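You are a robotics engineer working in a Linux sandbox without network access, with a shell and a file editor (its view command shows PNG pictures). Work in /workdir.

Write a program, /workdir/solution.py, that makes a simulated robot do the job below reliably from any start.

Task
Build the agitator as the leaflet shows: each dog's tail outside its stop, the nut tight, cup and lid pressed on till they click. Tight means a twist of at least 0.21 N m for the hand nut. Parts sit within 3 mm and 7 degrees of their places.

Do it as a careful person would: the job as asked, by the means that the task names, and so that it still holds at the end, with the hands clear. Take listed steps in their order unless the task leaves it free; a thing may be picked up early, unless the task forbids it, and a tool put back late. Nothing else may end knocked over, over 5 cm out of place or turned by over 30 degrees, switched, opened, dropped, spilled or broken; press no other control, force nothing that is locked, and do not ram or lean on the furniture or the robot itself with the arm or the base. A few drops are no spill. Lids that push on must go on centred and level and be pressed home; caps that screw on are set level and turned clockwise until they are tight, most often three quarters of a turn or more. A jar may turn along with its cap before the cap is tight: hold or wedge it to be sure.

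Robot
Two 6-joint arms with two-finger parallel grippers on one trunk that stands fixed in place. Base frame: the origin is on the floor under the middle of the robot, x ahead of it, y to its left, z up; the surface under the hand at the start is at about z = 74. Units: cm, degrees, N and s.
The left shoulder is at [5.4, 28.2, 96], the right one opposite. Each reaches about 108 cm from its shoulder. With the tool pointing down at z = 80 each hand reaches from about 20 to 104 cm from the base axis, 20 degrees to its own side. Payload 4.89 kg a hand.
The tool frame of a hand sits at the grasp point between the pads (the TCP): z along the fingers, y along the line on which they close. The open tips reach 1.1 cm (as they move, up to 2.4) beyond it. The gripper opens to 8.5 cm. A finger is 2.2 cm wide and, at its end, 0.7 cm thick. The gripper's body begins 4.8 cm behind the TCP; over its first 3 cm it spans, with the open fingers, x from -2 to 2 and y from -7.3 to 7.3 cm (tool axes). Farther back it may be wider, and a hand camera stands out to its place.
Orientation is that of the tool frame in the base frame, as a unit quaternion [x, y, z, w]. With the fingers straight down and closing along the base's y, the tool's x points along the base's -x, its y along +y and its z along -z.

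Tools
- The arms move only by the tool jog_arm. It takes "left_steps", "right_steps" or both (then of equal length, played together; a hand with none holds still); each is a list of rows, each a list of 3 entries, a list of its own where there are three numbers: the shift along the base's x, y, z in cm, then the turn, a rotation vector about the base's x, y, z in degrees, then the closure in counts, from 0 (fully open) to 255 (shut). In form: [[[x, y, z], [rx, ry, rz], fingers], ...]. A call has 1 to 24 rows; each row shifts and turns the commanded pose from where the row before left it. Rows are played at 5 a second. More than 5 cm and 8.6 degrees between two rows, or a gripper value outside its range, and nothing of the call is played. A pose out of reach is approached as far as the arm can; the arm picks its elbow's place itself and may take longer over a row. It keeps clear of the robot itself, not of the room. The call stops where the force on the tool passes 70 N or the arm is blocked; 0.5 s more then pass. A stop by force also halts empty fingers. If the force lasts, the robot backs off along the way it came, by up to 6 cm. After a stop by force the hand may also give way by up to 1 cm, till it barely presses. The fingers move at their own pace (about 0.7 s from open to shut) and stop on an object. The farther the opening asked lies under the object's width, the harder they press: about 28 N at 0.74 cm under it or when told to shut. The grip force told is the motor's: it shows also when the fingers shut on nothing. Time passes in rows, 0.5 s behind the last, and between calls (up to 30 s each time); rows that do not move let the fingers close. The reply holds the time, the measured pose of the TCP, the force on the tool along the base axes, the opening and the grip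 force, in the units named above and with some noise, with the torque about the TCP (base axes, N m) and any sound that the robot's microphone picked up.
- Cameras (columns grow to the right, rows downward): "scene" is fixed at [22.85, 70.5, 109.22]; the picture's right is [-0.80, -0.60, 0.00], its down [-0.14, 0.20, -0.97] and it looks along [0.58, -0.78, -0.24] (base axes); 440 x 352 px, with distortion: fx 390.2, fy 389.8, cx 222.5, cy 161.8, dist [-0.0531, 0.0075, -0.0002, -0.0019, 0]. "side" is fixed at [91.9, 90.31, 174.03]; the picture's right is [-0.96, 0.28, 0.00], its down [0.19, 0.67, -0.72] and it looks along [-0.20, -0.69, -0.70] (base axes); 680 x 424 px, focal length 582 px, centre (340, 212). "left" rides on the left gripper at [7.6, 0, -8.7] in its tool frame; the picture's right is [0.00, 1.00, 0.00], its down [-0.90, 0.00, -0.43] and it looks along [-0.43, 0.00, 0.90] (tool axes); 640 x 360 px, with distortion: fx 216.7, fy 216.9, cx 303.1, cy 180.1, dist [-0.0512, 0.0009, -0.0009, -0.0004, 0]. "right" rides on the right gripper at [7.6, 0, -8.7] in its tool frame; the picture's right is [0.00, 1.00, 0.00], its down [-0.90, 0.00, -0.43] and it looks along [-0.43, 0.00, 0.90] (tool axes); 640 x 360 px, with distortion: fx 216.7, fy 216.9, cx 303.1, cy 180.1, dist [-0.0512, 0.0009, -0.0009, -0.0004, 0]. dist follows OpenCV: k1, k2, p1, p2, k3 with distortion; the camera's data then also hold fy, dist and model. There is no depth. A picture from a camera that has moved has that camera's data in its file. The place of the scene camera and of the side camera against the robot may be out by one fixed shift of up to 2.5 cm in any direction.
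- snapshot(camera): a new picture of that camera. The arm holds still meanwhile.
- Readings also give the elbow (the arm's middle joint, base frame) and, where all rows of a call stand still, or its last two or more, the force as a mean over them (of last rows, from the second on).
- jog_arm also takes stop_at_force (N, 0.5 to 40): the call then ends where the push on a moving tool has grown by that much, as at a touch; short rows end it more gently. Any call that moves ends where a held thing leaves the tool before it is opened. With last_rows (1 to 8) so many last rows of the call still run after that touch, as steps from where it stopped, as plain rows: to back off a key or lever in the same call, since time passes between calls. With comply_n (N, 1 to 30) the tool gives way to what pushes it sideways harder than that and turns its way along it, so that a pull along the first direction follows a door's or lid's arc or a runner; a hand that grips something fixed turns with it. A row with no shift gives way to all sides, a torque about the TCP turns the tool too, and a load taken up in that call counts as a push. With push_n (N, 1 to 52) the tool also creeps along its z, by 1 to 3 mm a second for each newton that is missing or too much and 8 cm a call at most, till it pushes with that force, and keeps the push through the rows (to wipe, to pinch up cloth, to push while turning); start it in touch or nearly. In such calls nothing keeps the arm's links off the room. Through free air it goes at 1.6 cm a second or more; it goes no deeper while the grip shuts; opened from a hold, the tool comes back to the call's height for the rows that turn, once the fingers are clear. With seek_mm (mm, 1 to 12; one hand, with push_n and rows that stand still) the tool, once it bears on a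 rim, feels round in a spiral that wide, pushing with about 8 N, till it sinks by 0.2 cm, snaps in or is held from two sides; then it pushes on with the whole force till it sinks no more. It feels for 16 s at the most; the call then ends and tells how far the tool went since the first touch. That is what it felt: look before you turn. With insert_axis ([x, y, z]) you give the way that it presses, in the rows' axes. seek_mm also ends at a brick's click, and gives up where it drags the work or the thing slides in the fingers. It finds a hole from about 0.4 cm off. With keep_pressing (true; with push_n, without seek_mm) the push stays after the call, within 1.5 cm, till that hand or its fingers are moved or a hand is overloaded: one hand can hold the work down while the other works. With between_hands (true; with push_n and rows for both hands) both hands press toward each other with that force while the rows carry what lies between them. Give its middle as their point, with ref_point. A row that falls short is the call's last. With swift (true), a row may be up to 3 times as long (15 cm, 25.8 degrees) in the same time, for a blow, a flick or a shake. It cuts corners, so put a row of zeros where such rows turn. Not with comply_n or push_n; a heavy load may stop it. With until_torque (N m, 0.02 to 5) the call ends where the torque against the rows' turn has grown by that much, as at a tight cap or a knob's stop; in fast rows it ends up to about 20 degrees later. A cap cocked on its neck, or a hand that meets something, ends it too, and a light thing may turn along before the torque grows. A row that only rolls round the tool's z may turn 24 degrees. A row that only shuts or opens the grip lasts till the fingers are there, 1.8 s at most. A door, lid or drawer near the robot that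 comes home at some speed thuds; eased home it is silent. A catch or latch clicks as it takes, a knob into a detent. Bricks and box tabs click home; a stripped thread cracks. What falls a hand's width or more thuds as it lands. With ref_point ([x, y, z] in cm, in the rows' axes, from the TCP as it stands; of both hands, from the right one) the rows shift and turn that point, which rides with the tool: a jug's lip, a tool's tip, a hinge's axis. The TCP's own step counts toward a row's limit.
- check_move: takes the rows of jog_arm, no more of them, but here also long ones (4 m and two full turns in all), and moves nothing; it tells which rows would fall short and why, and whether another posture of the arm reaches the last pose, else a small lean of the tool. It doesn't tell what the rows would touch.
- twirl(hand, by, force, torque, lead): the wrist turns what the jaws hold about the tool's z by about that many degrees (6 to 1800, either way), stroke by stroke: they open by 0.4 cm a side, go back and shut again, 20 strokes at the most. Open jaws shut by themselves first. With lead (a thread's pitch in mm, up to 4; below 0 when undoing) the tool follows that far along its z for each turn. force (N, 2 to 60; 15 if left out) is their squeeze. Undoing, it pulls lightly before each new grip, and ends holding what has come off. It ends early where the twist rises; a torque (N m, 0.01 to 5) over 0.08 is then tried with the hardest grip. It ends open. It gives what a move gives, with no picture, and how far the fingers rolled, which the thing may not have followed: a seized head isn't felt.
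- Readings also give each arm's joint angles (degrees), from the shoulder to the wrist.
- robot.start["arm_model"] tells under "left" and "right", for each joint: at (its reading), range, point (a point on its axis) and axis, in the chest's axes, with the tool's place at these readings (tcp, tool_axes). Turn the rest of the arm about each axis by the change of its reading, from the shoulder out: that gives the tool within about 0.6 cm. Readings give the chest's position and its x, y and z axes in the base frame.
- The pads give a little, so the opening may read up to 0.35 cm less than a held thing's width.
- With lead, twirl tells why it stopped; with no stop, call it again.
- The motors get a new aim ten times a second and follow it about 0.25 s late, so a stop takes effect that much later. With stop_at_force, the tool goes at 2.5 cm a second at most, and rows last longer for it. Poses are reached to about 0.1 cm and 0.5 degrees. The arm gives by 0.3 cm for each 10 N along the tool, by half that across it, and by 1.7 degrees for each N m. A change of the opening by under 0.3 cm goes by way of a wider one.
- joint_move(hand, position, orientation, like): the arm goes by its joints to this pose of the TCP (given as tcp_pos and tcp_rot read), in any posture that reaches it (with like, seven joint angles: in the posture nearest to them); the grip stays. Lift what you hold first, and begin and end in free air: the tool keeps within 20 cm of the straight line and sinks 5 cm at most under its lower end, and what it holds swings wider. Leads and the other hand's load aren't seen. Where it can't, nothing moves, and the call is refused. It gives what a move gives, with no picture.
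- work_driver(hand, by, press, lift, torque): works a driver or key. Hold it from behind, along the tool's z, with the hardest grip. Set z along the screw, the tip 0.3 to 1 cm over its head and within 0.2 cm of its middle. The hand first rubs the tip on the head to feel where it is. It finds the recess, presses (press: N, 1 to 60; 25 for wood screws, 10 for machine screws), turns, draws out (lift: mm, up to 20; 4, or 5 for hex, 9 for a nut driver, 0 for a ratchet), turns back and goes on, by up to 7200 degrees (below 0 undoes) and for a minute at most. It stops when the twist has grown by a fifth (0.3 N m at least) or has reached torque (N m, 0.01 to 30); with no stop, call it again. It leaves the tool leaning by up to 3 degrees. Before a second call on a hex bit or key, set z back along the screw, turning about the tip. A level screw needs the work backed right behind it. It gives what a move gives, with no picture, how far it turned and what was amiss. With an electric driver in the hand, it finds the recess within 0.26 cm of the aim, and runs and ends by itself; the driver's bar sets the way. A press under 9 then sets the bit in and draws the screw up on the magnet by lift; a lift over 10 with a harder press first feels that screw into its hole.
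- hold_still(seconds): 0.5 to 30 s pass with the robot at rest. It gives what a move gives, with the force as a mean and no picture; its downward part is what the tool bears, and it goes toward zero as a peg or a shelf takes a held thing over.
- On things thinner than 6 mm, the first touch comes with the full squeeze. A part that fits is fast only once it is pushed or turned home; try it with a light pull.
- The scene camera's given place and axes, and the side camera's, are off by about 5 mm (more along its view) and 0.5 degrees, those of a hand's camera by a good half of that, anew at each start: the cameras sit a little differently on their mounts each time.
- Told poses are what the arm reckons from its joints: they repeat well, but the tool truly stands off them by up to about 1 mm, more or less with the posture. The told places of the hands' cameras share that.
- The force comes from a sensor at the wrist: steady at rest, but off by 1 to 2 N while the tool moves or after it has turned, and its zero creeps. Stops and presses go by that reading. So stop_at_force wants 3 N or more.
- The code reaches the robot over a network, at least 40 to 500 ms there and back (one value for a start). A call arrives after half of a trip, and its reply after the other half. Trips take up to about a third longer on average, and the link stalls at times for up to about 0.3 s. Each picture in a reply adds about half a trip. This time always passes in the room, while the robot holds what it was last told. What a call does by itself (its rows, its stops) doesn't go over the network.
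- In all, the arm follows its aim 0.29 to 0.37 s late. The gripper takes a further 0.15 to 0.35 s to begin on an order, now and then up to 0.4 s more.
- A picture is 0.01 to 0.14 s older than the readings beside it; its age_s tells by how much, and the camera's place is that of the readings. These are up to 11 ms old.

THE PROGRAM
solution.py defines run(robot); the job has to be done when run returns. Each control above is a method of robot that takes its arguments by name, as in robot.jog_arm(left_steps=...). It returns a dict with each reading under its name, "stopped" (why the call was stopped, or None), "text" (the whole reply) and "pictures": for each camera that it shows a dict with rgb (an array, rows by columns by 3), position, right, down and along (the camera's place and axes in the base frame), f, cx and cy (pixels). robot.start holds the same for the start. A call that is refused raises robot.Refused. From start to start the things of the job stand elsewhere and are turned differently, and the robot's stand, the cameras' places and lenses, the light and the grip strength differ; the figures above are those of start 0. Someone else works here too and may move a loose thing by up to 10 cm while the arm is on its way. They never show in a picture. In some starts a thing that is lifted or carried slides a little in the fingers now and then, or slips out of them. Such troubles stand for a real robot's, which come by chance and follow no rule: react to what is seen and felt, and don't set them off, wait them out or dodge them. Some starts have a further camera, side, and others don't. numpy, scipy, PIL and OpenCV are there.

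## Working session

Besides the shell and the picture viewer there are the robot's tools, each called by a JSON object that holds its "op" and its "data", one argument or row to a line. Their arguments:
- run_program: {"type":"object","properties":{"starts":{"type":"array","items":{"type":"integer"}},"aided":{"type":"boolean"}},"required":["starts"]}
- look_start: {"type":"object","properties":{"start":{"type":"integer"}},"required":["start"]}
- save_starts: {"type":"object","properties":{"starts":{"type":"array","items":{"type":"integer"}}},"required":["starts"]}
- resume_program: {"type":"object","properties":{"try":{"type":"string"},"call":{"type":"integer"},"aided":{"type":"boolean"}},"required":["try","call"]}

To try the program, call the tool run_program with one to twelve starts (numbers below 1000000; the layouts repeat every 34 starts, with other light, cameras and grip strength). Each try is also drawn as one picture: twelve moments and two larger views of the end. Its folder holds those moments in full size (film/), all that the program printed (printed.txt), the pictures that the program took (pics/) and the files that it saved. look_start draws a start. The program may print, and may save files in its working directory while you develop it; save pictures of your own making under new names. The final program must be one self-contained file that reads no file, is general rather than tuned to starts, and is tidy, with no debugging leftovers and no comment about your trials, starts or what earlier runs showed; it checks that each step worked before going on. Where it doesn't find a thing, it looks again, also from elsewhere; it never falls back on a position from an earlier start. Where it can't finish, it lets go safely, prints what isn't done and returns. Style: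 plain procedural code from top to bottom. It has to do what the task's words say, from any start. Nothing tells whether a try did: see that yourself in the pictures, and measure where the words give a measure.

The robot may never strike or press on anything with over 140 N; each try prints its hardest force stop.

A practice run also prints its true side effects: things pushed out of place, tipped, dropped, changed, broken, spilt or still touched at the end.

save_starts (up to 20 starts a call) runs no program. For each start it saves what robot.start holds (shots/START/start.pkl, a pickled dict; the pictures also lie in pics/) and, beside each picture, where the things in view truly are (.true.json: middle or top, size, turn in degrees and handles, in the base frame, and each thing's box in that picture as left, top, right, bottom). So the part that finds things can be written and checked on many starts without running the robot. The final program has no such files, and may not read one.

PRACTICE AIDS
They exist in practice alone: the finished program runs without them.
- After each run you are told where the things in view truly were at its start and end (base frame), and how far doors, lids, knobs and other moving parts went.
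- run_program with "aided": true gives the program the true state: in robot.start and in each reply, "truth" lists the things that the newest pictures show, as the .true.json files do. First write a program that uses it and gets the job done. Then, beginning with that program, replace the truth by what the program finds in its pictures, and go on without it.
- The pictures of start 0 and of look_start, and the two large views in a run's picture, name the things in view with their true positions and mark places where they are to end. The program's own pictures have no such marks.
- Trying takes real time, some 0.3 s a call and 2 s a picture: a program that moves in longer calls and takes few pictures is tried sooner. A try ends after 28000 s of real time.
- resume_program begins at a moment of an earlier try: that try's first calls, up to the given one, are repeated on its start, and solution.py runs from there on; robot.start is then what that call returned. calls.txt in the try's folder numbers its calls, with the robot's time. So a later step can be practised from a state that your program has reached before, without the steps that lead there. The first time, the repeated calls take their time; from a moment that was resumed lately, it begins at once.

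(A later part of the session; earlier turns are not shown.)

```bash
cd /workdir && cat src/f_steps.py
```

```text
# ---------------------------------------------------------------- taking and placing a part

ON_BOARD = (0.5, 0.5, 0.02, 0, 0, 5)


def grasp_of(plan):
    part, way = plan["part"], plan["way"]
    heading = plan["pick"] if way.heading is None else yaw_of(part["rot"]) + way.heading
    return grasp_pose(way, plan["lean"], part["pos"], heading, tilt_of(part["rot"]))


def grip(plan):
    """Comes in the last bit, shuts the fingers on the part and notes how it is held."""
    part, hand, way = plan["part"], plan["hand"], plan["way"]
    position, rotation = grasp_of(plan)
    out = way_out(rotation, part["rot"])
    settle(hand, position + 2.2 * out, rotation, 0.07, 2)
    shift(hand, ((position - tool_pose(hand)[0]) @ out) * out, 0.3, stop_at_force=6)
    if (tool_pose(hand)[0] - position) @ out > 0.3:
        shift(hand, 4 * out)
        raise Trouble(f"the fingers met something over the {part['kind']}")
    set_opening(hand, -1)
    if abs(opening(hand) - way.width) > way.slack:
        set_opening(hand, way.width + way.gap)
        shift(hand, 4 * out)
        raise Trouble(f"the fingers did not get the {part['kind']}")
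    now, axes = tool_pose(hand)
    part["pos"] = part["pos"] + ((now - position) @ axes[:, 1]) * axes[:, 1]
    part.update(grip=(now + (fingertip(way.width) - 0.4) * axes[:, 2] - part["pos"]) @ part["rot"],
                width=opening(hand), home=(now, axes, out))
    note_held(hand, part)
    state["gripped"] = state["held"][2:]


def pick(plan):
    """Looks at the part twice on the way in, grips it and lifts it a little."""
    part, hand = plan["part"], plan["hand"]
    ask_opening(hand, plan["way"].width + plan["way"].gap)
    position, rotation = grasp_of(plan)
    out = way_out(rotation, part["rot"])
    travel(hand, position + 6 * out, rotation)
    views = [look(hand)]
    if follow(views[0], [part], NEARBY, ON_BOARD)[0] < 0.3:
        raise Trouble(f"the {part['kind']} is not where it was")
    position, rotation = grasp_of(plan)
    move(hand, [(position + 2.2 * out, rotation)])
    views.append(look(hand))
    fit(views, [[part]], (0.5, 0.5, 0.1, 0, 0, 5), (2, 1.5))
    if agreement(views[1], [part])[0] < 0.25:
        raise Trouble(f"the {part['kind']} is not where it was")
    grip(plan)
    shift(hand, 1.0 * UP, 0.5)


def watch_held(view):
    """Finds how the part lies in the fingers: near to how it was gripped, unless it has clearly slid."""
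    hand, part = state["held"][:2]
    position, axes = tool_pose(hand)
    part["pos"], part["rot"] = position + axes @ state["gripped"][0], axes @ state["gripped"][1]
    if part["kind"] == "dog":
        fit([view], [[part]], (0.1, 0.1, 0.03, 1, 1, 2))
        note_held(hand, part)
        return
    if part["kind"] == "nut":
        spread, freedom = (0.15, 0.04, 0, 1, 3, 0), (0.1, 0.1, 0.03, 1, 1, 0)
    else:
        spread, freedom = (0.25, 0.03, 0.45, 1, 4, 3), (0.1, 0.1, 0.1, 1.5, 1.5, 3)
    level = turn_z(yaw_of(axes @ FLIP))
    slides = np.random.default_rng(0).normal(size=(6000, 6)) * np.linspace(0.3, 1.5, 6000)[:, None] * spread
    slid = follow(view, [part], np.hstack([slides[:, :3] @ level.T, slides[:, 3:] @ level.T]), freedom, 4, 0.05)[1]
    note_held(hand, part)
    if slid:
        state["gripped"] = state["held"][2:]


def carry(position, rotation):
    """Takes the held part to a pose of the tool, low over the board and rising only where it has to."""
    hand, part, offset, held_axes = state["held"]
    radius, half, base = radius_of(part["kind"]), top_of(part["kind"]) / 2, the("base")["pos"]
    middle = offset + half * held_axes[:, 2]
    now, axes = tool_pose(hand)
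    start, end = now + axes @ middle, position + rotation @ middle
    keep_out = radius_of("base") + radius + 0.5
    over_base = flat_distance(end, base) < keep_out or start[2] > state["board"] + 9
    poses, height = [], start[2]
    for place, axes in between(hand, (start, axes), (np.array([*end[:2], height]), rotation), 2.8):
        if flat_distance(place, base) < keep_out and over_base:
            height = max(height, free_height() + half)
        elif flat_distance(place, base) < keep_out and poses:
            place = base + (place - base) * keep_out / flat_distance(place, base)
        upright, tipped = abs(axes[2] @ held_axes[:, 2]), np.linalg.norm(axes[:2] @ held_axes[:, 2])
        size, depth = np.hypot(radius, half * tipped), half * upright + radius * tipped
        for place[2] in np.arange(height, height + 40, 0.5):
            pose = within_reach(hand, place - axes @ middle, axes), axes
            load = [*pose[0] + axes @ middle + (size - depth) * UP, size]
            if clearance(np.vstack([placed_balls(hand, *pose, part["width"]), load]), standing()) > 0.9:
                break
        height = place[2]
        if poses and pose[0][2] > poses[-1][0][2] + 0.1:
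            poses.append((np.array([*poses[-1][0][:2], pose[0][2]]), poses[-1][1]))
        poses.append(pose)
    move(hand, poses + [(position, rotation)])


def let_go(hand):
    state["held"] = None
    set_opening(hand, opening(hand) + LET_GO)


def set_down(position, rotation, out):
    hand = state["held"][0]
    carry(position + 2 * UP, rotation)
    shift(hand, -2.5 * UP, 0.15, stop_at_force=4)
    let_go(hand)
    shift(hand, 5 * out, 1.0)


def relay(plan):
    """Takes a part to another place on the board."""
    if not plan:
        raise Trouble("the part is out of reach")
    spot, _, tilt = plan["place"]
    position, rotation = grasp_pose(plan["way"], plan["lean"], spot, plan["put"], tilt)
    pick(plan)
    set_down(position, rotation, way_out(rotation, tilt))
    plan["part"].update(plan["rest"])


def aim(part, pin, height, aside=(0, 0, 0)):
    """The tool's pose that stands the held part upright at a height over its seat."""
    _, _, offset, held_axes = state["held"]
    spot, yaw = target_of(part["kind"], pin, height)
    now = yaw_of(part["rot"])
    axes = turn_z(now if yaw is None else now + wrap(yaw - now, 360 if part["kind"] == "dog" else 90)) @ held_axes.T
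    return spot + aside - axes @ offset, axes


def check_both(hand, part):
    view = check_base(hand)
    if part["kind"] == "dog":
        fit([view], [[the("cam")]], (0.05, 0.05, 0.03, 0, 0, 2), (2, 1.5, 1.5))
    watch_held(view)


def height_of(part):
    return part["pos"][2] - the("base")["pos"][2]


def lower(hand, part, height, stride, force):
    return shift(hand, (height - height_of(part)) * UP, stride, stop_at_force=force)


def bring(plan):
    """Carries the held part over its seat."""
    part, hand, pin, kind = plan["part"], plan["hand"], plan["target"], plan["part"]["kind"]
    spot = target_of(kind, pin, max(ENTRY[kind], STUD_TOP) + 1.5)[0]
    carry(*grasp_pose(plan["way"], plan["lean"], spot, plan["put"]))
    if kind == "dog" and abs(opening(hand) - part["width"]) > 0.021:
        raise Trouble("the dog has turned in the fingers")
    check_both(hand, part)
    move(hand, [aim(part, pin, height_of(part))], 1.0)
    if lower(hand, part, ENTRY[kind] + 0.5, 0.5, 6):
        raise Trouble(f"the {kind} met something on its way down")


def insert(plan):
    """Lowers the held part into its seat; where it stands on the edge, it tries again a little aside."""
    part, hand, pin, kind = plan["part"], plan["hand"], plan["target"], plan["part"]["kind"]
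    inside = ENTRY[kind] - min(0.8, ENTRY[kind] - RELEASE[kind] - 0.2)
    stretch = turn_z(yaw_of(tool_pose(hand)[1] @ FLIP)) * [1 + abs(plan["lean"]) / 40, 1, 1]
    for attempt in range(16):
        if attempt % 4 == 0:
            check_both(hand, part)
        aside = 0.055 * np.sqrt(attempt) * stretch @ turn_z(137.5 * attempt)[:, 0]
        settle(hand, *aim(part, pin, ENTRY[kind] + 0.4, aside), 0.04 if kind == "dog" else 0.06)
        lower(hand, part, inside - 0.25, 0.1, 5)
        if height_of(part) < inside:
            break
        shift(hand, (ENTRY[kind] + 0.4 - height_of(part)) * UP)
    else:
        raise Trouble(f"the {kind} does not go on")
    if height_of(part) > RELEASE[kind] + 0.7:
        check_base(hand)
    for _ in range(3):
        if height_of(part) > RELEASE[kind] + 0.7:
            lower(hand, part, RELEASE[kind] + 0.5, 0.4, 4)
    if height_of(part) > RELEASE[kind]:
        lower(hand, part, RELEASE[kind] - 0.5, 0.1, 4)


def put_in_seat(part, pin):
    """Notes a part as lying in its seat; the nut lies higher until it is screwed down."""
    kind = part["kind"]
    spot, yaw = target_of(kind, pin, RELEASE[kind] if kind == "nut" else SEAT[kind])
    part.update(pos=spot, rot=turn_z(yaw or 0.0), place="built")


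def is_seated(views, part):
    """Whether the views show a part where it has been noted; a dog may be turned on its pin."""
    trial = dict(part)
    if part["kind"] == "dog":
        swings = np.outer(np.arange(-24, 25, 2), [0, 0, 0, 0, 0, 1.0])
        displace([trial], swings[scan(views, [trial], swings).argmax()])
    fit(views, [[trial]], (0.15, 0.15, 0.1, 0, 0, 5))
    return merit(views, [trial]) > (0.38 if part["kind"] == "dog" else 0.3) and np.linalg.norm(trial["pos"] - part["pos"]) < 0.3 \
        and (part["kind"] != "cam" or abs(wrap(yaw_of(trial["rot"]) - yaw_of(part["rot"]))) < 6)


def get_plan(parts, planner):
    """A planner's plan for one of the parts; a part that lies awkwardly is first stood in a better place."""
    plan = planner([part for part in parts if part["rot"][2, 2] > 0.999] or parts)
    part = plan["part"] if plan else parts[0]
    leaning = part["rot"][2, 2] <= 0.999
    if not plan or plan["cost"] > 50 or leaning:
        detour = plan_relay(part, part["kind"], planner, WAYS[part["kind"]])
        if detour and (not plan or detour["cost"] < plan["cost"] or leaning):
            relay(detour)
            plan = planner([part])
    if not plan:
        raise Trouble(f"the {part['kind']} is out of reach")
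    return plan


def tip_over(plan):
    """Pinches a dog with the fingers leaning far back, leans them forward and sets it down on its next side."""
    dog, hand = plan["part"], plan["hand"]
    spot, rotation = dog["pos"], turn_z(yaw_of(dog["rot"]))
    pick(plan)
    position, axes = tool_pose(hand)
    pivot = dog["pos"] + (0.6 if dog["kind"] == "lying dog" else DOG_HEIGHT / 2) * UP
    spins = [turn(-angle * axes[:, 1]) for angle in np.linspace(0, TIP_TO - TIP_FROM, 13)]
    move(hand, [(pivot + UP + spin @ (position - pivot), spin @ axes) for spin in spins])
    shift(hand, -2.7 * UP, 0.12, stop_at_force=3)
    let_go(hand)
    shift(hand, 4 * UP, 1.0)
    dog.update(pos=spot, rot=rotation, place="table",
               kind="dog" if dog["kind"] == "lying dog" else "lying dog")


def ready_dogs():
    """Looks closely at the loose dogs; while none of them stands upright, it tips one over."""
    for _ in range(4):
        for dog in loose("dog"):
            if not dog.get("inspected"):
                inspect(dog)
        dogs = loose("dog")
        if not dogs or any(dog["kind"] == "dog" for dog in dogs):
            return
        plan = get_plan(dogs, plan_tipping)
        while plan["part"]["kind"] != "dog":
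            tip_over(plan)
        plan["part"]["inspected"] = False
    raise Trouble("a dog does not stand up")


def stand_up(part):
    """Stands a fallen part upright; one whose top is out of reach is first laid down another way."""
    kind = own_kind(part["kind"])
    if not plan_righting([part]):
        part.update(described_as(part, "upturned " + kind))
        relay(plan_relay(part, "lying " + kind, plan_righting, WAYS[part["kind"]]))
    part.update(described_as(part, kind))
    relay(plan_relay(part, kind, plan_mounting, RIGHTING_WAYS[kind]))


def clear_stray(outline, variation):
    """Takes a dog that lies astray on the cam, with this outline, back to the board."""
    middle = outline.mean(0)
    dog = new_thing("stray dog", [*middle[:2], the("base")["pos"][2] + SEAT["dog"]])
    places = {key: (spot, range(0, 360, 45), np.eye(3)) for key, spot in enumerate(free_spots(dog, 3.0))}
    plan = cheapest(plan_grasps(dog, places, stray_ways(outline - middle, variation)).values())
    if not plan:
        raise Trouble("there is no room to grip the dog on the cam")
    position, rotation = grasp_of(plan)
    ask_opening(plan["hand"], plan["way"].width + plan["way"].gap)
    travel(plan["hand"], position + 3 * UP, rotation)
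    grip(plan)
    shift(plan["hand"], 2.5 * UP, 0.5)
    set_down(*grasp_pose(plan["way"], plan["lean"], places[plan["target"]][0], plan["put"]), UP)


def mount(kind):
    """Takes one part of a kind from the board to its seat."""
    if kind == "dog":
        ready_dogs()
    elif loose(kind) and loose(kind)[0]["kind"] != kind:
        stand_up(loose(kind)[0])
    parts = [part for part in loose(kind) if part["kind"] == kind]
    if not parts:
        raise Trouble(f"no {kind} is to be seen on the board")
    plan = get_plan(parts, plan_mounting)
    part, hand = plan["part"], plan["hand"]
    pick(plan)
    bring(plan)
    insert(plan)
    let_go(hand)
    shift(hand, 5 * UP)
    view = check_base(hand)
    put_in_seat(part, plan["target"])
    if not is_seated([view], part) and not is_seated([look_into()], part):
        part["place"] = "table"
        raise Trouble(f"the {kind} does not show in its seat")


def crooked_dog():
    """Looks at the dogs from above; returns how far the worst one is turned from its place, the dog and its pin."""
    view, cam, errors = look_into(), the("cam"), []
    fit([view], [[cam]], (0.05, 0.05, 0.03, 0, 0, 2), (2, 1.5, 1.5))
    for pin in range(4):
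        spot, yaw = target_of("dog", pin, SEAT["dog"])
        dog = min(standing("dog"), key=lambda dog: flat_distance(dog["pos"], spot))
        put_in_seat(dog, pin)
        follow(view, [dog], np.outer(np.arange(-24, 25, 2), [0, 0, 0, 0, 0, 1.0]), (0.08, 0.08, 0.03, 0, 0, 8))
        errors.append((abs(wrap(yaw_of(dog["rot"]) - yaw)), pin, dog))
    return max(errors)


def straighten_dogs():
    """Turns each dog on its pin until its tail lies where it belongs, outside its stop."""
    for _ in range(6):
        error, pin, dog = crooked_dog()
        if error < 4.5:
            return
        options = [(found[0] + abs(lean), hand, way, lean)
                   for hand, way, lean in itertools.product(state["hands"], WAYS["dog"], LEANS)
                   for found in [best_heading(hand, way, lean, place_of(dog), standing(but=dog))]
                   if found]
        if not options:
            break
        _, hand, way, lean = min(options)
        plan = dict(part=dog, hand=hand, way=way, lean=lean)
        ask_opening(hand, way.width + LET_GO + 0.1)
        position, rotation = grasp_of(plan)
        travel(hand, position + 3 * UP, rotation)
        check_base(hand)
        grip(plan)
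        move(hand, [aim(dog, pin, height_of(dog))])
        let_go(hand)
        put_in_seat(dog, pin)
        shift(hand, 5 * UP)
    raise Trouble("a dog stays crooked")


# ---------------------------------------------------------------- tightening and pressing

SWING, NUT_GRIP, NUT_HEIGHT = 50, WAYS["nut"][0], 1.5


def stroke(hand, lean, angle, pace, limit):
    """Turns the nut clockwise once, pressing the base onto the board; returns the twist that it took (N m)."""
    spot = target_of("nut", 0, SEAT["nut"] + 0.1)[0]
    position, rotation = grasp_pose(NUT_GRIP, lean, spot, outward(hand, spot) + angle / 2)
    move(hand, [(position + 0.3 * UP, rotation)])
    settle(hand, position, rotation, 0.08, 2)
    set_opening(hand, -1)
    if abs(opening(hand) - NUT_GRIP.width) > 0.3:
        raise Trouble("the fingers did not get the nut")
    stopped = play(hand, [(np.zeros(3), -pace * UP)] * int(angle / pace), push_n=6, until_torque=limit,
                   ref_point=(spot + 0.8 * UP - position).tolist())
    loaded = state["reading"][hand + "_ft_torque"][2]
    set_opening(hand, NUT_GRIP.width + 0.8)
    return limit if stopped else loaded - state["reading"][hand + "_ft_torque"][2]


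def tighten():
    """Runs the nut down in long strokes and tightens it in short, slow ones."""
    spot = target_of("nut", 0, SEAT["nut"])[0]
    hand, lean = upright_hand(spot + 6 * UP, SWING)
    ask_opening(hand, NUT_GRIP.width + 1.4)
    position, rotation = grasp_pose(NUT_GRIP, lean, spot, outward(hand, spot) + SWING)
    travel(hand, position + 4 * UP, rotation)
    check_base(hand)
    position += (the("base")["pos"] - spot) * [1, 1, 0]
    settle(hand, position + 3 * UP, rotation, 0.08, 2)
    if shift(hand, -2.7 * UP, 0.3, stop_at_force=5):
        raise Trouble("the fingers met something over the nut")
    twist, tight = 0.0, 0
    for _ in range(60):
        if twist < 0.12 and not tight:
            twist = stroke(hand, lean, 2 * SWING, 7.2, 0.25)
        else:
            twist = stroke(hand, lean, 30, 2, 0.4)
            tight += twist > 0.23
        if tight == 3:
            break
    shift(hand, 5 * UP)
    the("nut")["pos"][2] = the("base")["pos"][2] + SEAT["nut"]
    if tight < 3:
        raise Trouble("the nut does not get tight")
    hand, height = touch(SEAT["nut"] + NUT_HEIGHT, 1.3)
    shift(hand, 3 * UP)
    if height > SEAT["nut"] + NUT_HEIGHT + 0.3:
        raise Trouble("the nut is stiff but not down")


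def press_home(kind, height):
    """Presses on the middle of the cup or the lid, a little harder each time, until it clicks."""
    if "snap" in state["heard"]:
        return
    hand, _ = touch(SEAT[kind] + height, 1.3)
    for _ in range(12):
        if "snap" not in state["heard"]:
            shift(hand, -0.3 * UP)
    shift(hand, 6 * UP, 1.0)
    if "snap" not in state["heard"]:
        raise Trouble(f"the {kind} does not click")
```

```bash
cd /workdir && cat src/a_model.py src/c_arm.py
```

```text
"""Builds the agitator: ring, auger, cam, four dogs, disc, nut, cup and lid."""
import itertools
from collections import namedtuple

import cv2
import numpy as np
from scipy.spatial.transform import Rotation

UP = np.array([0.0, 0.0, 1.0])
FLIP = np.diag([-1.0, 1.0, -1.0])
HANDS = ("left", "right")
state = {}


class Trouble(Exception):
    """A step did not work."""


# ---------------------------------------------------------------- geometry

def turn(vector):
    return Rotation.from_rotvec(vector, degrees=True).as_matrix()


def turn_z(angle):
    c, s = np.cos(np.radians(angle)), np.sin(np.radians(angle))
    return np.array([[c, -s, 0.0], [s, c, 0.0], [0.0, 0.0, 1.0]])


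def turn_vector(matrix):
    return Rotation.from_matrix(matrix).as_rotvec(degrees=True)


def wrap(angle, period=360.0):
    return (angle + period / 2) % period - period / 2


def bearing(vector):
    return float(np.degrees(np.arctan2(vector[1], vector[0])))


def flat_distance(a, b):
    return float(np.hypot(a[0] - b[0], a[1] - b[1]))


def yaw_of(matrix):
    return bearing([matrix[0, 0] + matrix[1, 1], matrix[1, 0] - matrix[0, 1]])


def tilt_of(matrix):
    """What is left of a rotation without its yaw."""
    return matrix @ turn_z(-yaw_of(matrix))


def tool_rotation(heading, lean):
    """Fingers down, their tips leaning towards the heading; the camera is then behind them."""
    return turn_z(heading) @ turn([0.0, -lean, 0.0]) @ FLIP


# ---------------------------------------------------------------- shapes (cm)

def circle(radius, x=0.0, y=0.0, start=0.0, end=360.0):
    """Points of an outline and their outward normals; a radius below 0 makes a hole."""
    count = int(np.clip(abs(radius) * 20, 10, 72))
    angles = np.radians(np.linspace(start, end, count, endpoint=False))
    normals = np.stack([np.cos(angles), np.sin(angles)], 1)
    return np.array([x, y]) + abs(radius) * normals, np.sign(radius) * normals


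def polyline(corners, spacing=0.25):
    points, normals = [], []
    for a, b in zip(np.array(corners[:-1]), np.array(corners[1:])):
        length = np.linalg.norm(b - a)
        count = int(length / spacing) + 2
        points.append(np.linspace(a, b, count))
        normals.append(np.tile([(b - a)[1] / length, -(b - a)[0] / length], (count, 1)))
    return np.vstack(points), np.vstack(normals)


def square(half):
    corners = [(half, half), (-half, half), (-half, -half), (half, -half), (half, half)]
    return polyline(corners if half > 0 else corners[::-1])


def quarters(points):
    return [np.array(points) @ turn_z(90 * k).T for k in range(4)]


STUD_TOP, PIN_RADIUS, PIN_TOP, PLATE_TOP, DOG_HEIGHT, TAIL_ANGLE = 23.8, 2.6, 1.55, 0.4, 1.8, 67.0
PINS = quarters([PIN_RADIUS, 0.0, 0.0])
HEAD = circle(0.6, start=48, end=325)
TAIL = polyline([(0.45, -0.42), (1.78, -0.155), (1.78, 0.155), (0.45, 0.42)], 0.2)
DOG_SOLIDS = [(x, 0, 0, r, 0, DOG_HEIGHT) for x, r in ((0, 0.6), (0.7, 0.36), (1.2, 0.26), (1.6, 0.18))]
FINS = [line @ turn_z(45).T for side in (-0.25, 0.25)
        for ends in ([(3.4, side, 8.53), (5.8, side, 6.29)], [(6.3, side, 5.87), (10.2, side, 2.93)])
        for line in quarters(ends + [(0.03, side, 0)])]


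def upturned(kind, radius, height):
    return dict(lie=(kind, turn([180, 0, 0]), (0, 0, height)), solids=[(0, 0, 0, radius, 0, height)])


def lying(kind, radius, height, tilt=90):
    rotation = turn([0, tilt, 0])
    return dict(lie=(kind, rotation, rotation[0, 2] * np.array([-height / 2, 0, radius])),
                solids=[(0, 0, 0, np.hypot(radius, height / 2), 0, 2 * radius + height * rotation[2, 2])])


# walls, and low walls that only count when seen from low down: (outline, top or None, bottom or None)
# lines: straight edges (end, end, side from which they show)
# solids, and bulk that the camera can see past: upright tubes (x, y, inner radius, outer radius, bottom, top)
# lie: for a part that has fallen over, its own kind, and how that is turned and shifted
SHAPES = {
    "base": dict(
        walls=[(circle(11.18), 0.45, None), (circle(3.0), 9.6, None), (circle(1.69), 18.85, 9.6),
               (square(0.68), 20.2, 19.1), (circle(0.385), 23.65, 20.25)],
        lines=FINS,
        solids=[(0, 0, 0, 11.18, 0, 0.45), (0, 0, 0, 3.0, 0, 9.6), (0, 0, 0, 1.69, 9.6, 18.85),
                (0, 0, 0, 0.68, 18.85, 20.2), (0, 0, 0, 0.385, 20.2, 23.8)],
        bulk=[(0, 0, 0, r, 0, top) for r, top in ((10.5, 0.6), (9.5, 0.9), (8, 1.3), (6.5, 2.2), (5, 4.5), (1.69, 19.1))]),
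    "ring": dict(
        walls=[(circle(2.88), 0.85, 0.0), (circle(-1.81), 0.85, 0.0)],
        solids=[(0, 0, 1.81, 2.88, 0, 0.85)]),
    "auger": dict(
        walls=[(circle(4.38), 9.65, 8.2), (circle(-4.0), 9.65, 8.5), (circle(-1.73), 8.5, None)],
        low_walls=[(circle(2.88), 8.2, 0.0), (circle(-1.73), None, 0.0)],
        solids=[(0, 0, 4.0, 4.38, 8.5, 9.65), (0, 0, 1.73, 4.38, 8.2, 8.5), (0, 0, 1.73, 2.88, 0, 8.2)],
        bulk=[(0, 0, 0, 4.55, 0, 8.0)]),
    "upturned auger": upturned("auger", 4.55, 9.65),
    "lying auger": lying("auger", 4.38, 9.65),
    "low lying auger": lying("auger", 2.88, 9.65, 76),
    "cam": dict(
        walls=[(circle(3.79), PLATE_TOP, 0.0), (square(1.045), 1.4, PLATE_TOP), (square(-0.74), 1.4, None)]
        + [(circle(0.19, x, y), PIN_TOP, PLATE_TOP) for x, y, _ in PINS],
        solids=[(0, 0, 0, 3.79, 0, PLATE_TOP), (0, 0, 0, 1.045, PLATE_TOP, 1.4)]
        + [(x, y, 0, 0.19, PLATE_TOP, PIN_TOP) for x, y, _ in PINS]),
    "dog": dict(
        walls=[((np.vstack([HEAD[0], TAIL[0]]), np.vstack([HEAD[1], TAIL[1]])), DOG_HEIGHT, 0.0),
               (circle(-0.245), DOG_HEIGHT, None), (circle(-0.35), None, 0.0)],
        solids=DOG_SOLIDS),
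    "upturned dog": dict(
        lie=("dog", turn([180, 0, 0]), (0, 0, DOG_HEIGHT)), solids=DOG_SOLIDS),
    "lying dog": dict(
        lie=("dog", turn([0, 14.5, 0]) @ turn([-90, 0, 0]), (0, -DOG_HEIGHT / 2, 0.6)),
        solids=[(x, y, 0, 0.6, 0, top) for x, top in ((0, 1.2), (1.2, 0.8)) for y in (-0.4, 0.4)]),
    "stray dog": dict(
        solids=[(0, 0, 0, 1.3, 0, DOG_HEIGHT)]),
    "disc": dict(
        walls=[(circle(3.69), 1.0, None), (circle(1.25), 2.15, 1.0), (circle(-0.41), 2.18, None)],
        solids=[(0, 0, 0, 3.69, 0.7, 1.0), (0, 0, 0, 1.25, 1.0, 2.15)]),
    "nut": dict(
        walls=[(circle(1.39), 1.5, 0.4), (circle(-0.41), 1.55, None)],
        low_walls=[(circle(0.8), 0.4, None), (circle(-0.41), None, 0.0)],
        solids=[(0, 0, 0, 1.39, 0.4, 1.5)]),
    "upturned nut": upturned("nut", 1.39, 1.55),
    "lying nut": lying("nut", 1.39, 1.55),
    "cup": dict(
        walls=[(circle(4.73), 8.45, 0.0), (circle(-4.41), 8.45, 5.4)],
        low_walls=[(circle(-4.41), 5.0, 0.0)],
        solids=[(0, 0, 4.41, 4.73, 0, 8.45), (0, 0, 0, 4.73, 5.0, 5.4)]),
    "upturned cup": upturned("cup", 4.73, 8.45),
    "lying cup": lying("cup", 4.73, 8.45),
    "lid": dict(
        walls=[(circle(4.745), 0.88, None), (circle(1.3), 2.3, 0.88)],
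        solids=[(0, 0, 0, 4.745, 0.5, 0.88), (0, 0, 0, 1.3, 0.88, 2.3)]),
    "rest": dict(
        walls=[(circle(1.47), 0.75, 0.0), (circle(-1.0), 0.75, 0.0)],
        solids=[(0, 0, 0, 1.47, 0, 0.75)]),
    "leaflet": dict(
        walls=[], solids=[],
        lines=[np.array(ends + [UP]) for ends in ([(0, -21, 0), (0, 21, 0)], [(0, -21, 0), (9.65, -21, 26.5)],
                                                  [(0, 21, 0), (9.65, 21, 26.5)])]),
}


def new_thing(kind, position, yaw=0.0):
    """A thing's position is the middle of its underside; a dog's x axis runs along its tail."""
    state["named"] = state.get("named", 0) + 1
    return dict(name=state["named"], kind=kind, pos=np.array(position, float), rot=turn_z(yaw), place="table")


def own_kind(kind):
    return kind.split()[-1]


def as_modelled(thing):
    """A part that has fallen over, as its own kind with the pose of that."""
    if "lie" not in SHAPES[thing["kind"]]:
        return thing
    kind, rotation, offset = SHAPES[thing["kind"]]["lie"]
    return dict(thing, kind=kind, pos=thing["pos"] + thing["rot"] @ offset, rot=thing["rot"] @ rotation)


def described_as(part, kind):
    """The same part in the same pose, told as another of its kinds."""
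    own = as_modelled(part)
    _, rotation, offset = SHAPES[kind].get("lie", (kind, np.eye(3), np.zeros(3)))
    return dict(own, kind=kind, pos=own["pos"] - own["rot"] @ rotation.T @ offset, rot=own["rot"] @ rotation.T)


def radius_of(kind):
    return max([np.hypot(x, y) + outer for x, y, _, outer, _, _ in SHAPES[kind]["solids"]], default=0.0)


def top_of(kind):
    return max(solid[5] for solid in SHAPES[kind]["solids"])


def fingertip(width):
    """How far the fingertips stand beyond the TCP at this opening."""
    return float(np.sqrt(33.05 - (width / 2 - 0.57) ** 2) - 3.29)


def gripper_pieces(width):
    """Convex pieces of the gripper: a polygon in the tool's y and z, and a half width along x."""
    a, t = width / 2, fingertip(width)
    knee_y, knee_z = 6.3 + 0.07 * width, -6.3 - 0.28 * width
    side = [([(a, t), (a + 0.72, t), (a + 0.72, t - 3.75), (a, t - 3.75)], 1.1),
            ([(a + 0.7, t - 0.65), (a + 1.1, t - 0.65), (a + 1.15, t - 1.5), (a + 0.7, t - 1.5)], 0.75),
            ([(a + 0.7, t - 1.5), (a + 1.15, t - 1.5), (a + 1.4, t - 4.2), (a + 0.7, t - 4.2)], 1.3),
            ([(a + 0.1, t - 3.9), (a + 1.3, t - 4.0), (a + 3.1, t - 4.7), (a + 3.1, t - 5.4), (a + 0.1, t - 5.0)], 1.2),
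            ([(a + 0.1, t - 4.9), (a + 1.3, t - 4.9), (2.0, -7.7), (0.7, -7.7)], 1.95),
            ([(a + 3.1, t - 4.9), (a + 1.5, t - 5.0), (knee_y - 2.2, knee_z), (knee_y, knee_z)], 1.0)]
    pieces = [(np.array(corners) * [sign, 1], half) for corners, half in side for sign in (1, -1)]
    return pieces + [(np.array([(-3.0, -5.9), (3.0, -5.9), (3.6, -8.0), (-3.6, -8.0)]), 3.2)]


# ---------------------------------------------------------------- the arms

def read_arm(start, hand):
    """The lengths of an arm, from the robot's own model."""
    model, chest = start["arm_model"][hand], np.array(start["chest axes"])
    points = start["chest position"] + np.array(model["point"] + [model["tcp"]]) @ chest
    axes = np.array(model["axis"]) @ chest
    knuckle = (points[6] - points[5]) @ axes[5]
    wrist = points[5] + knuckle * axes[5]
    span = sum(np.linalg.norm(np.cross(points[b] - points[a], axes[1])) for a, b in ((1, 3), (3, 4)))
    return dict(root=points[0], span=span, offset=(wrist - points[0]) @ axes[1], knuckle=abs(knuckle),
                tool=np.linalg.norm(points[7] - wrist))


def posture(hand, position, rotation):
    """For a tool pose: the reach to spare (cm), the wrist's roll (degrees) and the wrist's joints."""
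    arm = state["arms"][hand]
    wrist = position - arm["tool"] * rotation[:, 2]
    distance = max(flat_distance(wrist, arm["root"]), 20.0)
    side = turn_z(bearing(wrist - arm["root"]) - np.degrees(np.arcsin(arm["offset"] / distance)))[:, 1]
    out = np.cross(rotation[:, 2], side)
    out /= np.linalg.norm(out)
    knuckle = wrist - arm["knuckle"] * out
    bend = knuckle - arm["offset"] * side
    roll = bearing([-out @ rotation[:, 0], -out @ rotation[:, 1]])
    return arm["span"] - np.linalg.norm(bend - arm["root"]), roll, np.array([wrist, knuckle, bend])


def spare_reach(hand, position, rotation):
    spare, roll, _ = posture(hand, position, rotation)
    return spare if abs(roll) < 160 else -1.0


def outward(hand, position):
    return bearing(position - state["arms"][hand]["root"])


def within_reach(hand, position, rotation):
    """A position on the way, drawn in towards the shoulder as far as the arm needs it."""
    for _ in range(5):
        position = position - max(0.0, 0.6 - posture(hand, position, rotation)[0]) * turn_z(outward(hand, position))[:, 0]
    return position


def unwrapped(hand, position, heading):
    """A heading as the wrist reaches it: within half a turn of straight out."""
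    return outward(hand, position) + wrap(heading - outward(hand, position))


def other_hand(hand):
    return HANDS[hand == "left"]


def tool_pose(hand):
    reading = state["reading"]
    return np.array(reading[hand + "_tcp_pos"], float), Rotation.from_quat(reading[hand + "_tcp_rot"]).as_matrix()


def opening(hand):
    return state["reading"][hand + "_gripper_width"]


def order(name, **arguments):
    """Gives the robot an order and keeps its readings; a held part rides with the tool."""
    try:
        reply = getattr(state["robot"], name)(**arguments)
    except state["robot"].Refused as refusal:
        raise Trouble(f"the robot refused: {refusal}")
    state["heard"] += str(reply.get("heard", ""))
    if "left_tcp_pos" in reply:
        state["reading"] = reply
    if state["held"]:
        hand, part, offset, rotation = state["held"]
        position, axes = tool_pose(hand)
        part["pos"], part["rot"] = position + axes @ offset, axes @ rotation
        if opening(hand) < 0.4 * part["width"]:
            state["held"] = None
            raise Trouble(f"the {part['kind']} slipped out of the fingers")
    return reply


def note_held(hand, part):
    position, axes = tool_pose(hand)
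    state["held"] = (hand, part, (part["pos"] - position) @ axes, axes.T @ part["rot"])
    part["place"] = "hand"


def look(hand):
    return make_view(order("snapshot", camera=hand)["pictures"][hand], hand)


def play(hand, steps, **options):
    """Plays steps (shift, turn); returns why they were stopped, or None."""
    rows = [[np.round(shift, 4).tolist(), np.round(spin, 4).tolist(), state["closure"][hand]] for shift, spin in steps]
    for first in range(0, len(rows), 24):
        reply = order("jog_arm", **{hand + "_steps": rows[first:first + 24]}, **options)
        if "out of reach" in reply["text"]:
            raise Trouble("the arm fell short")
        if reply["stopped"]:
            return reply["stopped"]
    return None


def between(hand, start, end, stride):
    """Poses along a straight line, turning the way that the wrist's range allows."""
    first, last = (unwrapped(hand, position, yaw_of(rotation @ FLIP)) for position, rotation in (start, end))
    tilt = turn_z(-first) @ start[1] @ FLIP
    tipping = turn_vector(tilt.T @ turn_z(-last) @ end[1] @ FLIP)
    count = int(max(np.linalg.norm(end[0] - start[0]) / stride, (abs(last - first) + np.linalg.norm(tipping)) / 8.2))
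    return [(start[0] + share * (end[0] - start[0]),
             turn_z(first + share * (last - first)) @ tilt @ turn(share * tipping) @ FLIP)
            for share in np.linspace(0, 1, count + 2)]


def move(hand, poses, stride=4.0):
    """Goes through the poses in straight lines."""
    path = [tool_pose(hand)]
    for start, end in zip(path + poses, poses):
        for position, rotation in between(hand, start, end, stride)[1:]:
            path.append((within_reach(hand, position, rotation), rotation))
    path[-1] = poses[-1]
    stopped = play(hand, [(p1 - p0, turn_vector(r1 @ r0.T)) for (p0, r0), (p1, r1) in zip(path, path[1:])])
    if stopped:
        raise Trouble(stopped)


def shift(hand, vector, stride=4.0, **options):
    count = int(np.linalg.norm(vector) / stride) + 1
    return play(hand, [(np.array(vector) / count, np.zeros(3))] * count, **options)


def settle(hand, position, rotation, tolerance=0.04, tries=4):
    """Moves until the readings agree with the pose; the arm itself stops a little off."""
    for attempt in range(tries):
        now, axes = tool_pose(hand)
        if flat_distance(now, position) < tolerance and abs(now[2] - position[2]) < 0.15 \
                and np.linalg.norm(turn_vector(rotation @ axes.T)) < 0.8:
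            return
        gain = 0.7 if attempt else 1.0
        move(hand, [(now + gain * (position - now), turn(gain * turn_vector(rotation @ axes.T)) @ axes)], 2.0)


def ask_opening(hand, width):
    """The fingers go to this width with the next move."""
    state["closure"][hand] = int(np.clip(round((8.52 - width) / 0.0335), 0, 255))


def set_opening(hand, width):
    ask_opening(hand, width)
    play(hand, [(np.zeros(3), np.zeros(3))] * 2)


def free_height():
    """Nothing on the board stands as high as this."""
    return state["board"] + (31.0 if any(thing["kind"] == "cup" for thing in assembly()) else 25.5)


def travel(hand, position, rotation):
    """Takes an empty hand up, across and down to a pose, after the other hand has made room."""
    if state["busy"] == other_hand(hand):
        park(other_hand(hand))
    state["busy"] = hand
    now, axes = tool_pose(hand)
    height = free_height() + 3
    poses = [(np.array([*now[:2], height]), axes)] if now[2] < height - 0.5 else []
    if position[2] < height - 0.5:
        poses.append((np.array([*position[:2], height]), rotation))
    move(hand, poses + [(position, rotation)])


def wall_gap(hand, position, rotation):
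    """How far inside the end of the bench the wrist's joints stay."""
    spot, normal = state["wall"]
    return float(((posture(hand, position, rotation)[2] - spot) @ normal).min())


def park_pose(hand):
    """A pose drawn back and aside from the base, as far as the wall allows."""
    for swing in range(45, -1, -3):
        aside = outward(hand, state["middle"]) + (swing if hand == "left" else -swing)
        position = state["arms"][hand]["root"] + 46 * turn_z(aside)[:, 0]
        position[2] = state["board"] + 36
        if wall_gap(hand, position, tool_rotation(aside, 0)) > 8:
            break
    return position, tool_rotation(aside, 0)


def park(hand):
    state["busy"] = hand
    travel(hand, *state["parks"][hand])
    state["busy"] = None


def note_wall(spot, yaw):
    state["wall"] = (np.array(spot, float), turn_z(yaw)[:, 1])
    state["parks"] = {hand: park_pose(hand) for hand in HANDS}
    state["parked"] = {}
    for hand, pose in state["parks"].items():
        joints = posture(hand, *pose)[2]
        state["parked"][other_hand(hand)] = np.vstack([joints, (joints[0] + state["arms"][hand]["root"]) / 2])[:, :2]


def has_room(hand, position, rotation):
    """Whether the wrist keeps clear of the wall and of the other, parked arm."""
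    joints = np.vstack([posture(hand, position, rotation)[2], position])[:, None, :2]
    return wall_gap(hand, position, rotation) > 3 and np.linalg.norm(joints - state["parked"][hand], axis=2).min() > 16


# ---------------------------------------------------------------- room for the gripper

def gripper_balls(width):
    """Balls (x, y, z, radius) in the tool's frame that stand for the gripper and its camera."""
    key = round(width, 1)
    if key not in state["balls"]:
        balls = [(7.6, y, -8.9, 2.0) for y in (-0.6, 0.6)] + [(5.0, 0, -10.0, 1.8), (0, 0, -11, 4.2), (0, 0, -16, 4.5)]
        balls += [(-4.0, y, z, 1.5) for y in (-1, 1) for z in (-7.3, -9.7)]
        balls += [(x, y, -5.7, 0.9) for x in (-2, -1, 0, 1, 2) for y in (-2, -1, 0, 1, 2)]
        for corners, half in gripper_pieces(key):
            outline = polyline(np.vstack([corners, corners[:1]]), 0.7)[0]
            balls += [(x, y, z, 0) for y, z in np.unique(outline, axis=0) for x in np.linspace(-half, half, int(half * 2) + 3)]
        state["balls"][key] = np.array(balls)
    return state["balls"][key]


def placed_balls(hand, position, rotation, width):
    """The balls of the gripper and of the wrist at a pose, in the base frame."""
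    balls = gripper_balls(width)
    wrist = np.insert(posture(hand, position, rotation)[2], 3, 6.5, axis=1)
    return np.vstack([np.column_stack([position + balls[:, :3] @ rotation.T, balls[:, 3]]), wrist])


def clearance(balls, things):
    """The least gap between the things and balls that have come down from above."""
    centres, radii = balls[:, :3], balls[:, 3]
    large = centres[radii >= 2]
    least = (centres[:, 2] - radii)[radii > 0].min() - state["board"] - 0.5
    for thing in things:
        if np.hypot(*(large - thing["pos"])[:, :2].T).min() > (45 if thing["kind"] in ("base", "leaflet") else 22):
            continue
        x, y, z = ((centres - thing["pos"]) @ thing["rot"]).T
        if thing["kind"] == "leaflet":
            slope = (abs(x - 9.65) - 9.65) * 0.94 + z * 0.342
            least = min(least, (np.maximum.reduce([slope, abs(y) - 21, z - 26.5]) - radii).min())
        if thing["kind"] == "base":
            along, across = (abs(x) + abs(y)) * 0.707, abs(abs(x) - abs(y)) * 0.707
            least = min(least, (np.maximum.reduce([across - 0.6, along - 11, 0.6 * along + 0.8 * z - 9]) - radii).min())
        for cx, cy, inner, outer, _, top in SHAPES[thing["kind"]]["solids"] + SHAPES[thing["kind"]].get("bulk", []):
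            radial = np.hypot(x - cx, y - cy)
            beside = np.maximum(radial - outer, inner - radial) if inner else radial - outer
            least = min(least, (np.maximum(beside, z - top) - radii).min())
    return least
```

```bash
cd /workdir && cat src/d_plan.py src/g_run.py
```

```text
# ---------------------------------------------------------------- choosing a grasp

# heading: the tool's against the part's own, None for any; ahead, aside: the part's place from the grip
# low: the height of the pads' lowest corner on the part; gap: how much wider than its width the fingers open
# effort: how much less it is liked; slack: how far the width may be off; room: the room wanted round the gripper
LEANS = (0, 5, 10, 15, 20, 25, 30, 35, 40, -10, -20, -30, -40)
Way = namedtuple("Way", "heading width low gap ahead aside effort leans slack room",
                 defaults=(1.6, 0, 0, 0, LEANS, 0.3, 1.2))
DOG_WAYS = ([Way(180 * k + off, 1.2, 1.1, 1.2, effort=0.3 * abs(off)) for k in (0, 1) for off in (0, -12, 12)]
            + [Way(90 * side, 2.38, 1.1, 1.2, aside=side * 0.59, effort=15) for side in (1, -1)])
CUP_WAYS = [Way(None, 0.44, 6.2, 2.0, aside=side * 4.53) for side in (1, -1)]
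WAYS = {
    "ring": [Way(None, 5.76, 0.12)],
    "auger": [Way(None, 0.5, 8.65, aside=side * 4.15) for side in (1, -1)],
    "upturned auger": [Way(None, 5.76, 8.6, leans=(40, 50, 60, -40, -50, -60))],
    "cam": [Way(90 * k, 2.1, 0.9, 0.6) for k in range(4)],
    "dog": DOG_WAYS,
    "upturned dog": DOG_WAYS,
    "lying dog": [Way(180 * k, 1.8, low, 1.0, 0.3 * (2 * k - 1), effort=effort)
                  for k in (0, 1) for low, effort in ((0.4, 0), (0.8, 15))],
    "disc": [Way(None, 2.56, 1.12)],
    "nut": [Way(None, 2.76, 0.15)],
    "upturned nut": [Way(None, 2.76, 0.1, ahead=lean / 80, leans=[lean]) for lean in (40, -40)],
    "cup": CUP_WAYS,
    "upturned cup": CUP_WAYS,
    "lid": [Way(None, 2.6, 1.05)],
}
RIGHTING_WAYS = dict(auger=WAYS["auger"], nut=WAYS["upturned nut"], cup=CUP_WAYS)
TIPPING_WAYS = [Way(90 * side, 2.37, -0.03, 1.2, -0.2, side * 0.58) for side in (1, -1)]
TIP_FROM, TIP_TO = -50, 40
# heights over the board of each part's underside: where it first meets its seat, where it is let go, where it ends
ENTRY = dict(ring=19.1, auger=19.1, cam=20.25, dog=20.65, disc=23.8, nut=23.8, cup=20.15, lid=28.0)
RELEASE = dict(ring=12.7, auger=10.45, cam=19.05, dog=19.45, disc=20.45, nut=23.3, cup=19.6, lid=27.5)
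SEAT = dict(RELEASE, ring=9.6, nut=22.65, cup=19.55, lid=27.4)
LET_GO = 0.55


def standing(kind=None, but=None):
    return [thing for thing in state["things"]
            if thing["place"] != "hand" and thing["name"] != (but and but["name"])
            and kind in (None, own_kind(thing["kind"]))]


def loose(kind):
    return [part for part in standing(kind) if part["place"] == "table"]


def the(kind):
    return next(t for t in state["things"] if t["kind"] == kind)


def assembly():
    return [the("base")] + [t for t in state["things"] if t["place"] == "built" and t["kind"] != "base"]


def grasp_pose(way, lean, spot, heading, tilt=np.eye(3)):
    """The tool's pose for holding a part that stands at a spot."""
    rotation, across = tool_rotation(heading, lean), np.clip(0.03 * lean, -0.8, 0.8)
    touch = turn_z(heading) @ [-way.ahead, -way.aside, way.low + (1.1 - abs(across)) * np.sin(np.radians(abs(lean)))]
    return spot + tilt @ (touch - rotation @ [across, 0, fingertip(way.width)]), tilt @ rotation


def pose_cost(hand, pose, rise, width, things, room):
    """How awkward a pose is that the hand comes down to from so much higher; None if it is impossible."""
    position, rotation = pose
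    if rotation[2, 2] > -0.45:
        return None
    spare = min(spare_reach(hand, position + lift * UP, rotation) for lift in (0, rise))
    if spare < 0.8 or not has_room(hand, position, rotation):
        return None
    gap = clearance(placed_balls(hand, position, rotation, width), things)
    if gap < 0.25 * room:
        return None
    roll = abs(posture(hand, position, rotation)[1])
    return 4 * max(0, 5 - spare) + 40 * max(0, 1 - gap / room) + 0.03 * roll + 0.2 * max(0, roll - 130)


def way_out(rotation, tilt):
    """The direction in which the tool draws back from a part: up, or backwards from one that lies on its side."""
    return UP if tilt[2, 2] > 0.8 else -rotation[:, 2]


def place_of(part):
    return part["pos"], [yaw_of(part["rot"])], tilt_of(part["rot"])


def best_heading(hand, way, lean, place, things, picking=False):
    """The least cost, and the heading, of holding a part at a place (spot, choice of yaws, tilt); or None."""
    spot, yaws, tilt = place
    headings = outward(hand, spot) + np.arange(-180, 180, 15) if way.heading is None else np.add(yaws, way.heading)
    gap, room = (way.gap, way.room) if picking else (LET_GO, 0.3)
    stages = [(0, way.width + gap)]
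    if way.slack > 0.3:
        stages.append((0, way.width - 0.4))
    if tilt[2, 2] <= 0.8:
        stages.append((6, way.width + gap))
    options, rise = [], max(free_height() - spot[2], 1.0)
    for heading in headings:
        position, rotation = grasp_pose(way, lean, spot, heading, tilt)
        costs = [pose_cost(hand, (position + back * way_out(rotation, tilt), rotation), rise, width, things, room)
                 for back, width in stages]
        if None not in costs:
            options.append((max(costs), heading))
    return min(options, default=None)


def plan_grasps(part, places, ways):
    """The best way to take a part to each of the places that it can be taken to."""
    plans, others = {}, standing(but=part)
    for hand, way in itertools.product(state["hands"], ways):
        for lean in way.leans:
            effort = way.effort + 0.3 * abs(lean) + 0.03 * max(0, abs(lean) - 20) ** 2
            if all(key in plans and plans[key]["cost"] < effort for key in places):
                continue
            pick = best_heading(hand, way, lean, place_of(part), others, True)
            for key, place in places.items() if pick else []:
                put = best_heading(hand, way, lean, place, others)
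                if put and (key not in plans or effort + pick[0] + put[0] < plans[key]["cost"]):
                    plans[key] = dict(cost=effort + pick[0] + put[0], part=part, hand=hand, way=way, lean=lean,
                                      pick=pick[1], put=put[1], target=key)
    return plans


def target_of(kind, pin, height):
    """Where a part belongs, at a height over the board, and the yaw that it needs (None for any)."""
    base = the("base")
    if kind == "dog":
        cam = the("cam")
        spot, yaw = cam["pos"] + cam["rot"] @ PINS[pin], yaw_of(cam["rot"]) + 90 * pin + TAIL_ANGLE
    else:
        spot, yaw = base["pos"], yaw_of(base["rot"]) if kind == "cam" else None
    return np.array([*spot[:2], base["pos"][2] + height]), yaw


def free_seats(kind):
    seats = {}
    for pin in range(4 if kind == "dog" else 1):
        spot, yaw = target_of(kind, pin, RELEASE[kind])
        if all(flat_distance(spot, thing["pos"]) > 1 for thing in assembly() if thing["kind"] == kind):
            yaws = [yaw] if kind == "dog" else yaw_of(the("base")["rot"]) + np.arange(0, 360, 90)
            seats[pin] = (spot, yaws, np.eye(3))
    return seats


def cheapest(plans):
    return min([plan for plan in plans if plan], key=lambda plan: plan["cost"], default=None)


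def plan_mounting(parts):
    """Shares the free seats out among the parts and returns the easiest plan of those, or None."""
    seats = free_seats(parts[0]["kind"])
    plans = [plan_grasps(part, seats, WAYS[part["kind"]]) for part in parts]
    shares = [[options[pin] for options, pin in zip(plans, pins) if pin in options]
              for pins in itertools.permutations(seats)]
    return cheapest(min(shares, key=lambda share: sum(plan["cost"] - 100 for plan in share)))


def plan_tipping(dogs):
    """The easiest plan to pinch one of the dogs along its length and tip it a quarter turn where it is, or None."""
    plans = []
    for dog, hand, way in itertools.product(dogs, state["hands"], TIPPING_WAYS):
        options = [best_heading(hand, way, lean, place_of(dog), standing(but=dog), True) for lean in (TIP_FROM, 0, TIP_TO)]
        if all(options):
            plans.append(dict(cost=2 * sum(cost for cost, _ in options), part=dog, hand=hand, way=way, lean=TIP_FROM))
    return cheapest(plans)


def plan_righting(parts):
    """A plan to stand a lying part upright where it is, or None."""
    part = described_as(parts[0], own_kind(parts[0]["kind"]))
    return cheapest(plan_grasps(part, {0: (parts[0]["pos"], [0], np.eye(3))}, RIGHTING_WAYS[part["kind"]]).values())


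def free_spots(part, radius):
    """Spots on the board with room for a part: the best one of each strip, near rather than far."""
    spots, things = [], standing(but=part)
    for side in (-33, -22, -11, 11, 22, 33):
        options = []
        for ahead, aside in itertools.product(np.arange(radius - 15.5, 8, 1.5), range(side - 4, side + 5, 2)):
            spot = state["middle"] + turn_z(state["forward"]) @ [ahead, aside, 0]
            gap = min(flat_distance(spot, thing["pos"]) - radius_of(thing["kind"]) for thing in things) - radius
            if gap > 1.5:
                options.append((min(gap, 6) - 0.15 * ahead, *spot))
        spots += [np.array(max(options)[1:])] if options else []
    return spots


def plan_relay(part, kind, planner, ways):
    """A plan to put a part down elsewhere as a kind, turned so that the planner finds it easy to go on; or None."""
    yaws = range(0, 360, 30) if "dog" in kind or "lying" in kind else [yaw_of(part["rot"])]
    rests = [dict(part, kind=kind, pos=spot, rot=turn_z(yaw), place="table")
             for spot in free_spots(part, radius_of(kind)) for yaw in yaws]
    places = {key: place_of(described_as(rest, part["kind"])) for key, rest in enumerate(rests)}
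    plans = []
    for key, plan in plan_grasps(part, places, ways).items():
        onward = planner([rests[key]])
        if onward:
            plans.append(dict(plan, place=places[key], rest=rests[key], cost=plan["cost"] + onward["cost"]))
    return cheapest(plans)


def stray_ways(outline, variation):
    """Ways to pinch a dog of which only the outline about its middle is known; narrow and low ones are liked best."""
    ways = []
    for heading, low, ahead in np.random.default_rng(variation).uniform((0, 0.2, -1.2), (360, 1.3, 1.2), (300, 3)):
        along, across, _ = (outline @ turn_z(heading)).T
        across = across[abs(along + ahead) < 1.3]
        width = np.ptp(across)
        ways.append(Way(heading, width, low, 0.8, ahead, width / 2 - across.max(), 30 * width + 60 * low + 25 * abs(ahead),
                        slack=max(0.4, width - 0.8), room=0.3))
    return sorted(ways, key=lambda way: way.effort)


def upright_hand(spot, swing):
    """The hand that reaches a spot with the least lean, while it swings so far each way; and that lean."""
    for lean in range(0, 41, 2):
        spare, hand = max((min(spare_reach(hand, spot, tool_rotation(outward(hand, spot) + angle, lean))
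                               for angle in (-swing, swing)), hand) for hand in state["hands"])
        if spare > 1.5:
            return hand, lean
    raise Trouble("the base is out of reach")


# ---------------------------------------------------------------- the job

STEPS_OF = dict(ring=1, auger=1, cam=1, dog=4, disc=1, nut=1, cup=1, lid=1)
STEPS = [(kind, count + 1) for kind in STEPS_OF for count in range(STEPS_OF[kind])]


def count_built(kind):
    return sum(thing["kind"] == kind for thing in assembly())


def free_hand():
    """Stands a held part back where it was taken, or else just loosens the fingers."""
    hand = state["busy"]
    if state["held"]:
        part = state["held"][1]
        position, axes = tool_pose(hand)
        lifted = within_reach(hand, position + max(0.1, free_height() - part["pos"][2]) * UP, axes)
        if not shift(hand, lifted - position, 0.4, stop_at_force=4):
            set_down(*part["home"])
            return
    if hand:
        let_go(hand)


def note_seated(views, kind):
    """Notes the parts of a kind that have come to lie in their seats."""
    for pin in free_seats(kind):
        part = new_thing(kind, state["middle"])
        put_in_seat(part, pin)
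        if len(standing(kind)) < STEPS_OF[kind] and is_seated(views, part):
            state["things"].append(part)


def look_again(kind, variation):
    """Surveys the board anew; a part that has slipped may lie in its seat, beside it, or on its side."""
    views = survey(variation)
    if len(standing(kind)) < STEPS_OF[kind]:
        note_seated(views if kind in ("ring", "auger") else [look_into()], kind)
    if kind in RIGHTING_WAYS and not count_built(kind):
        find_fallen(views, kind)
    if kind == "dog":
        outline = find_stray(look_into())
        if outline is not None:
            clear_stray(outline, variation)
            survey(variation)


def do_step(kind, count):
    state["heard"] = ""
    for attempt in range(12):
        try:
            if not state["hands"]:
                locate_base()
                for hand in HANDS:
                    park(hand)
            if attempt or not state["measured"]:
                free_hand()
                look_again(kind, attempt)
            if count_built(kind) < count:
                mount(kind)
            if (kind, count) == ("dog", 4):
                straighten_dogs()
            if kind == "nut":
                tighten()
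            if kind in ("cup", "lid"):
                press_home(kind, 5.4 if kind == "cup" else 2.3)
            return True
        except Trouble as trouble:
            print(f"{kind}: {trouble}")
    return False


def run(robot):
    state.update(robot=robot, reading=robot.start, heard="", held=None, busy=None, hands=[], things=[], balls={},
                 measured=False, board=75.0, closure={hand: 0 for hand in HANDS},
                 camera_error={hand: np.zeros(6) for hand in HANDS},
                 arms={hand: read_arm(robot.start, hand) for hand in HANDS})
    left = list(itertools.dropwhile(lambda step: do_step(*step), STEPS))
    for finish in (free_hand, lambda: state["busy"] and park(state["busy"])):
        try:
            finish()
        except Trouble as trouble:
            print(f"clearing the hands: {trouble}")
    print("Not done: " + ", ".join(kind for kind, _ in left) if left else "The agitator is built.")
```

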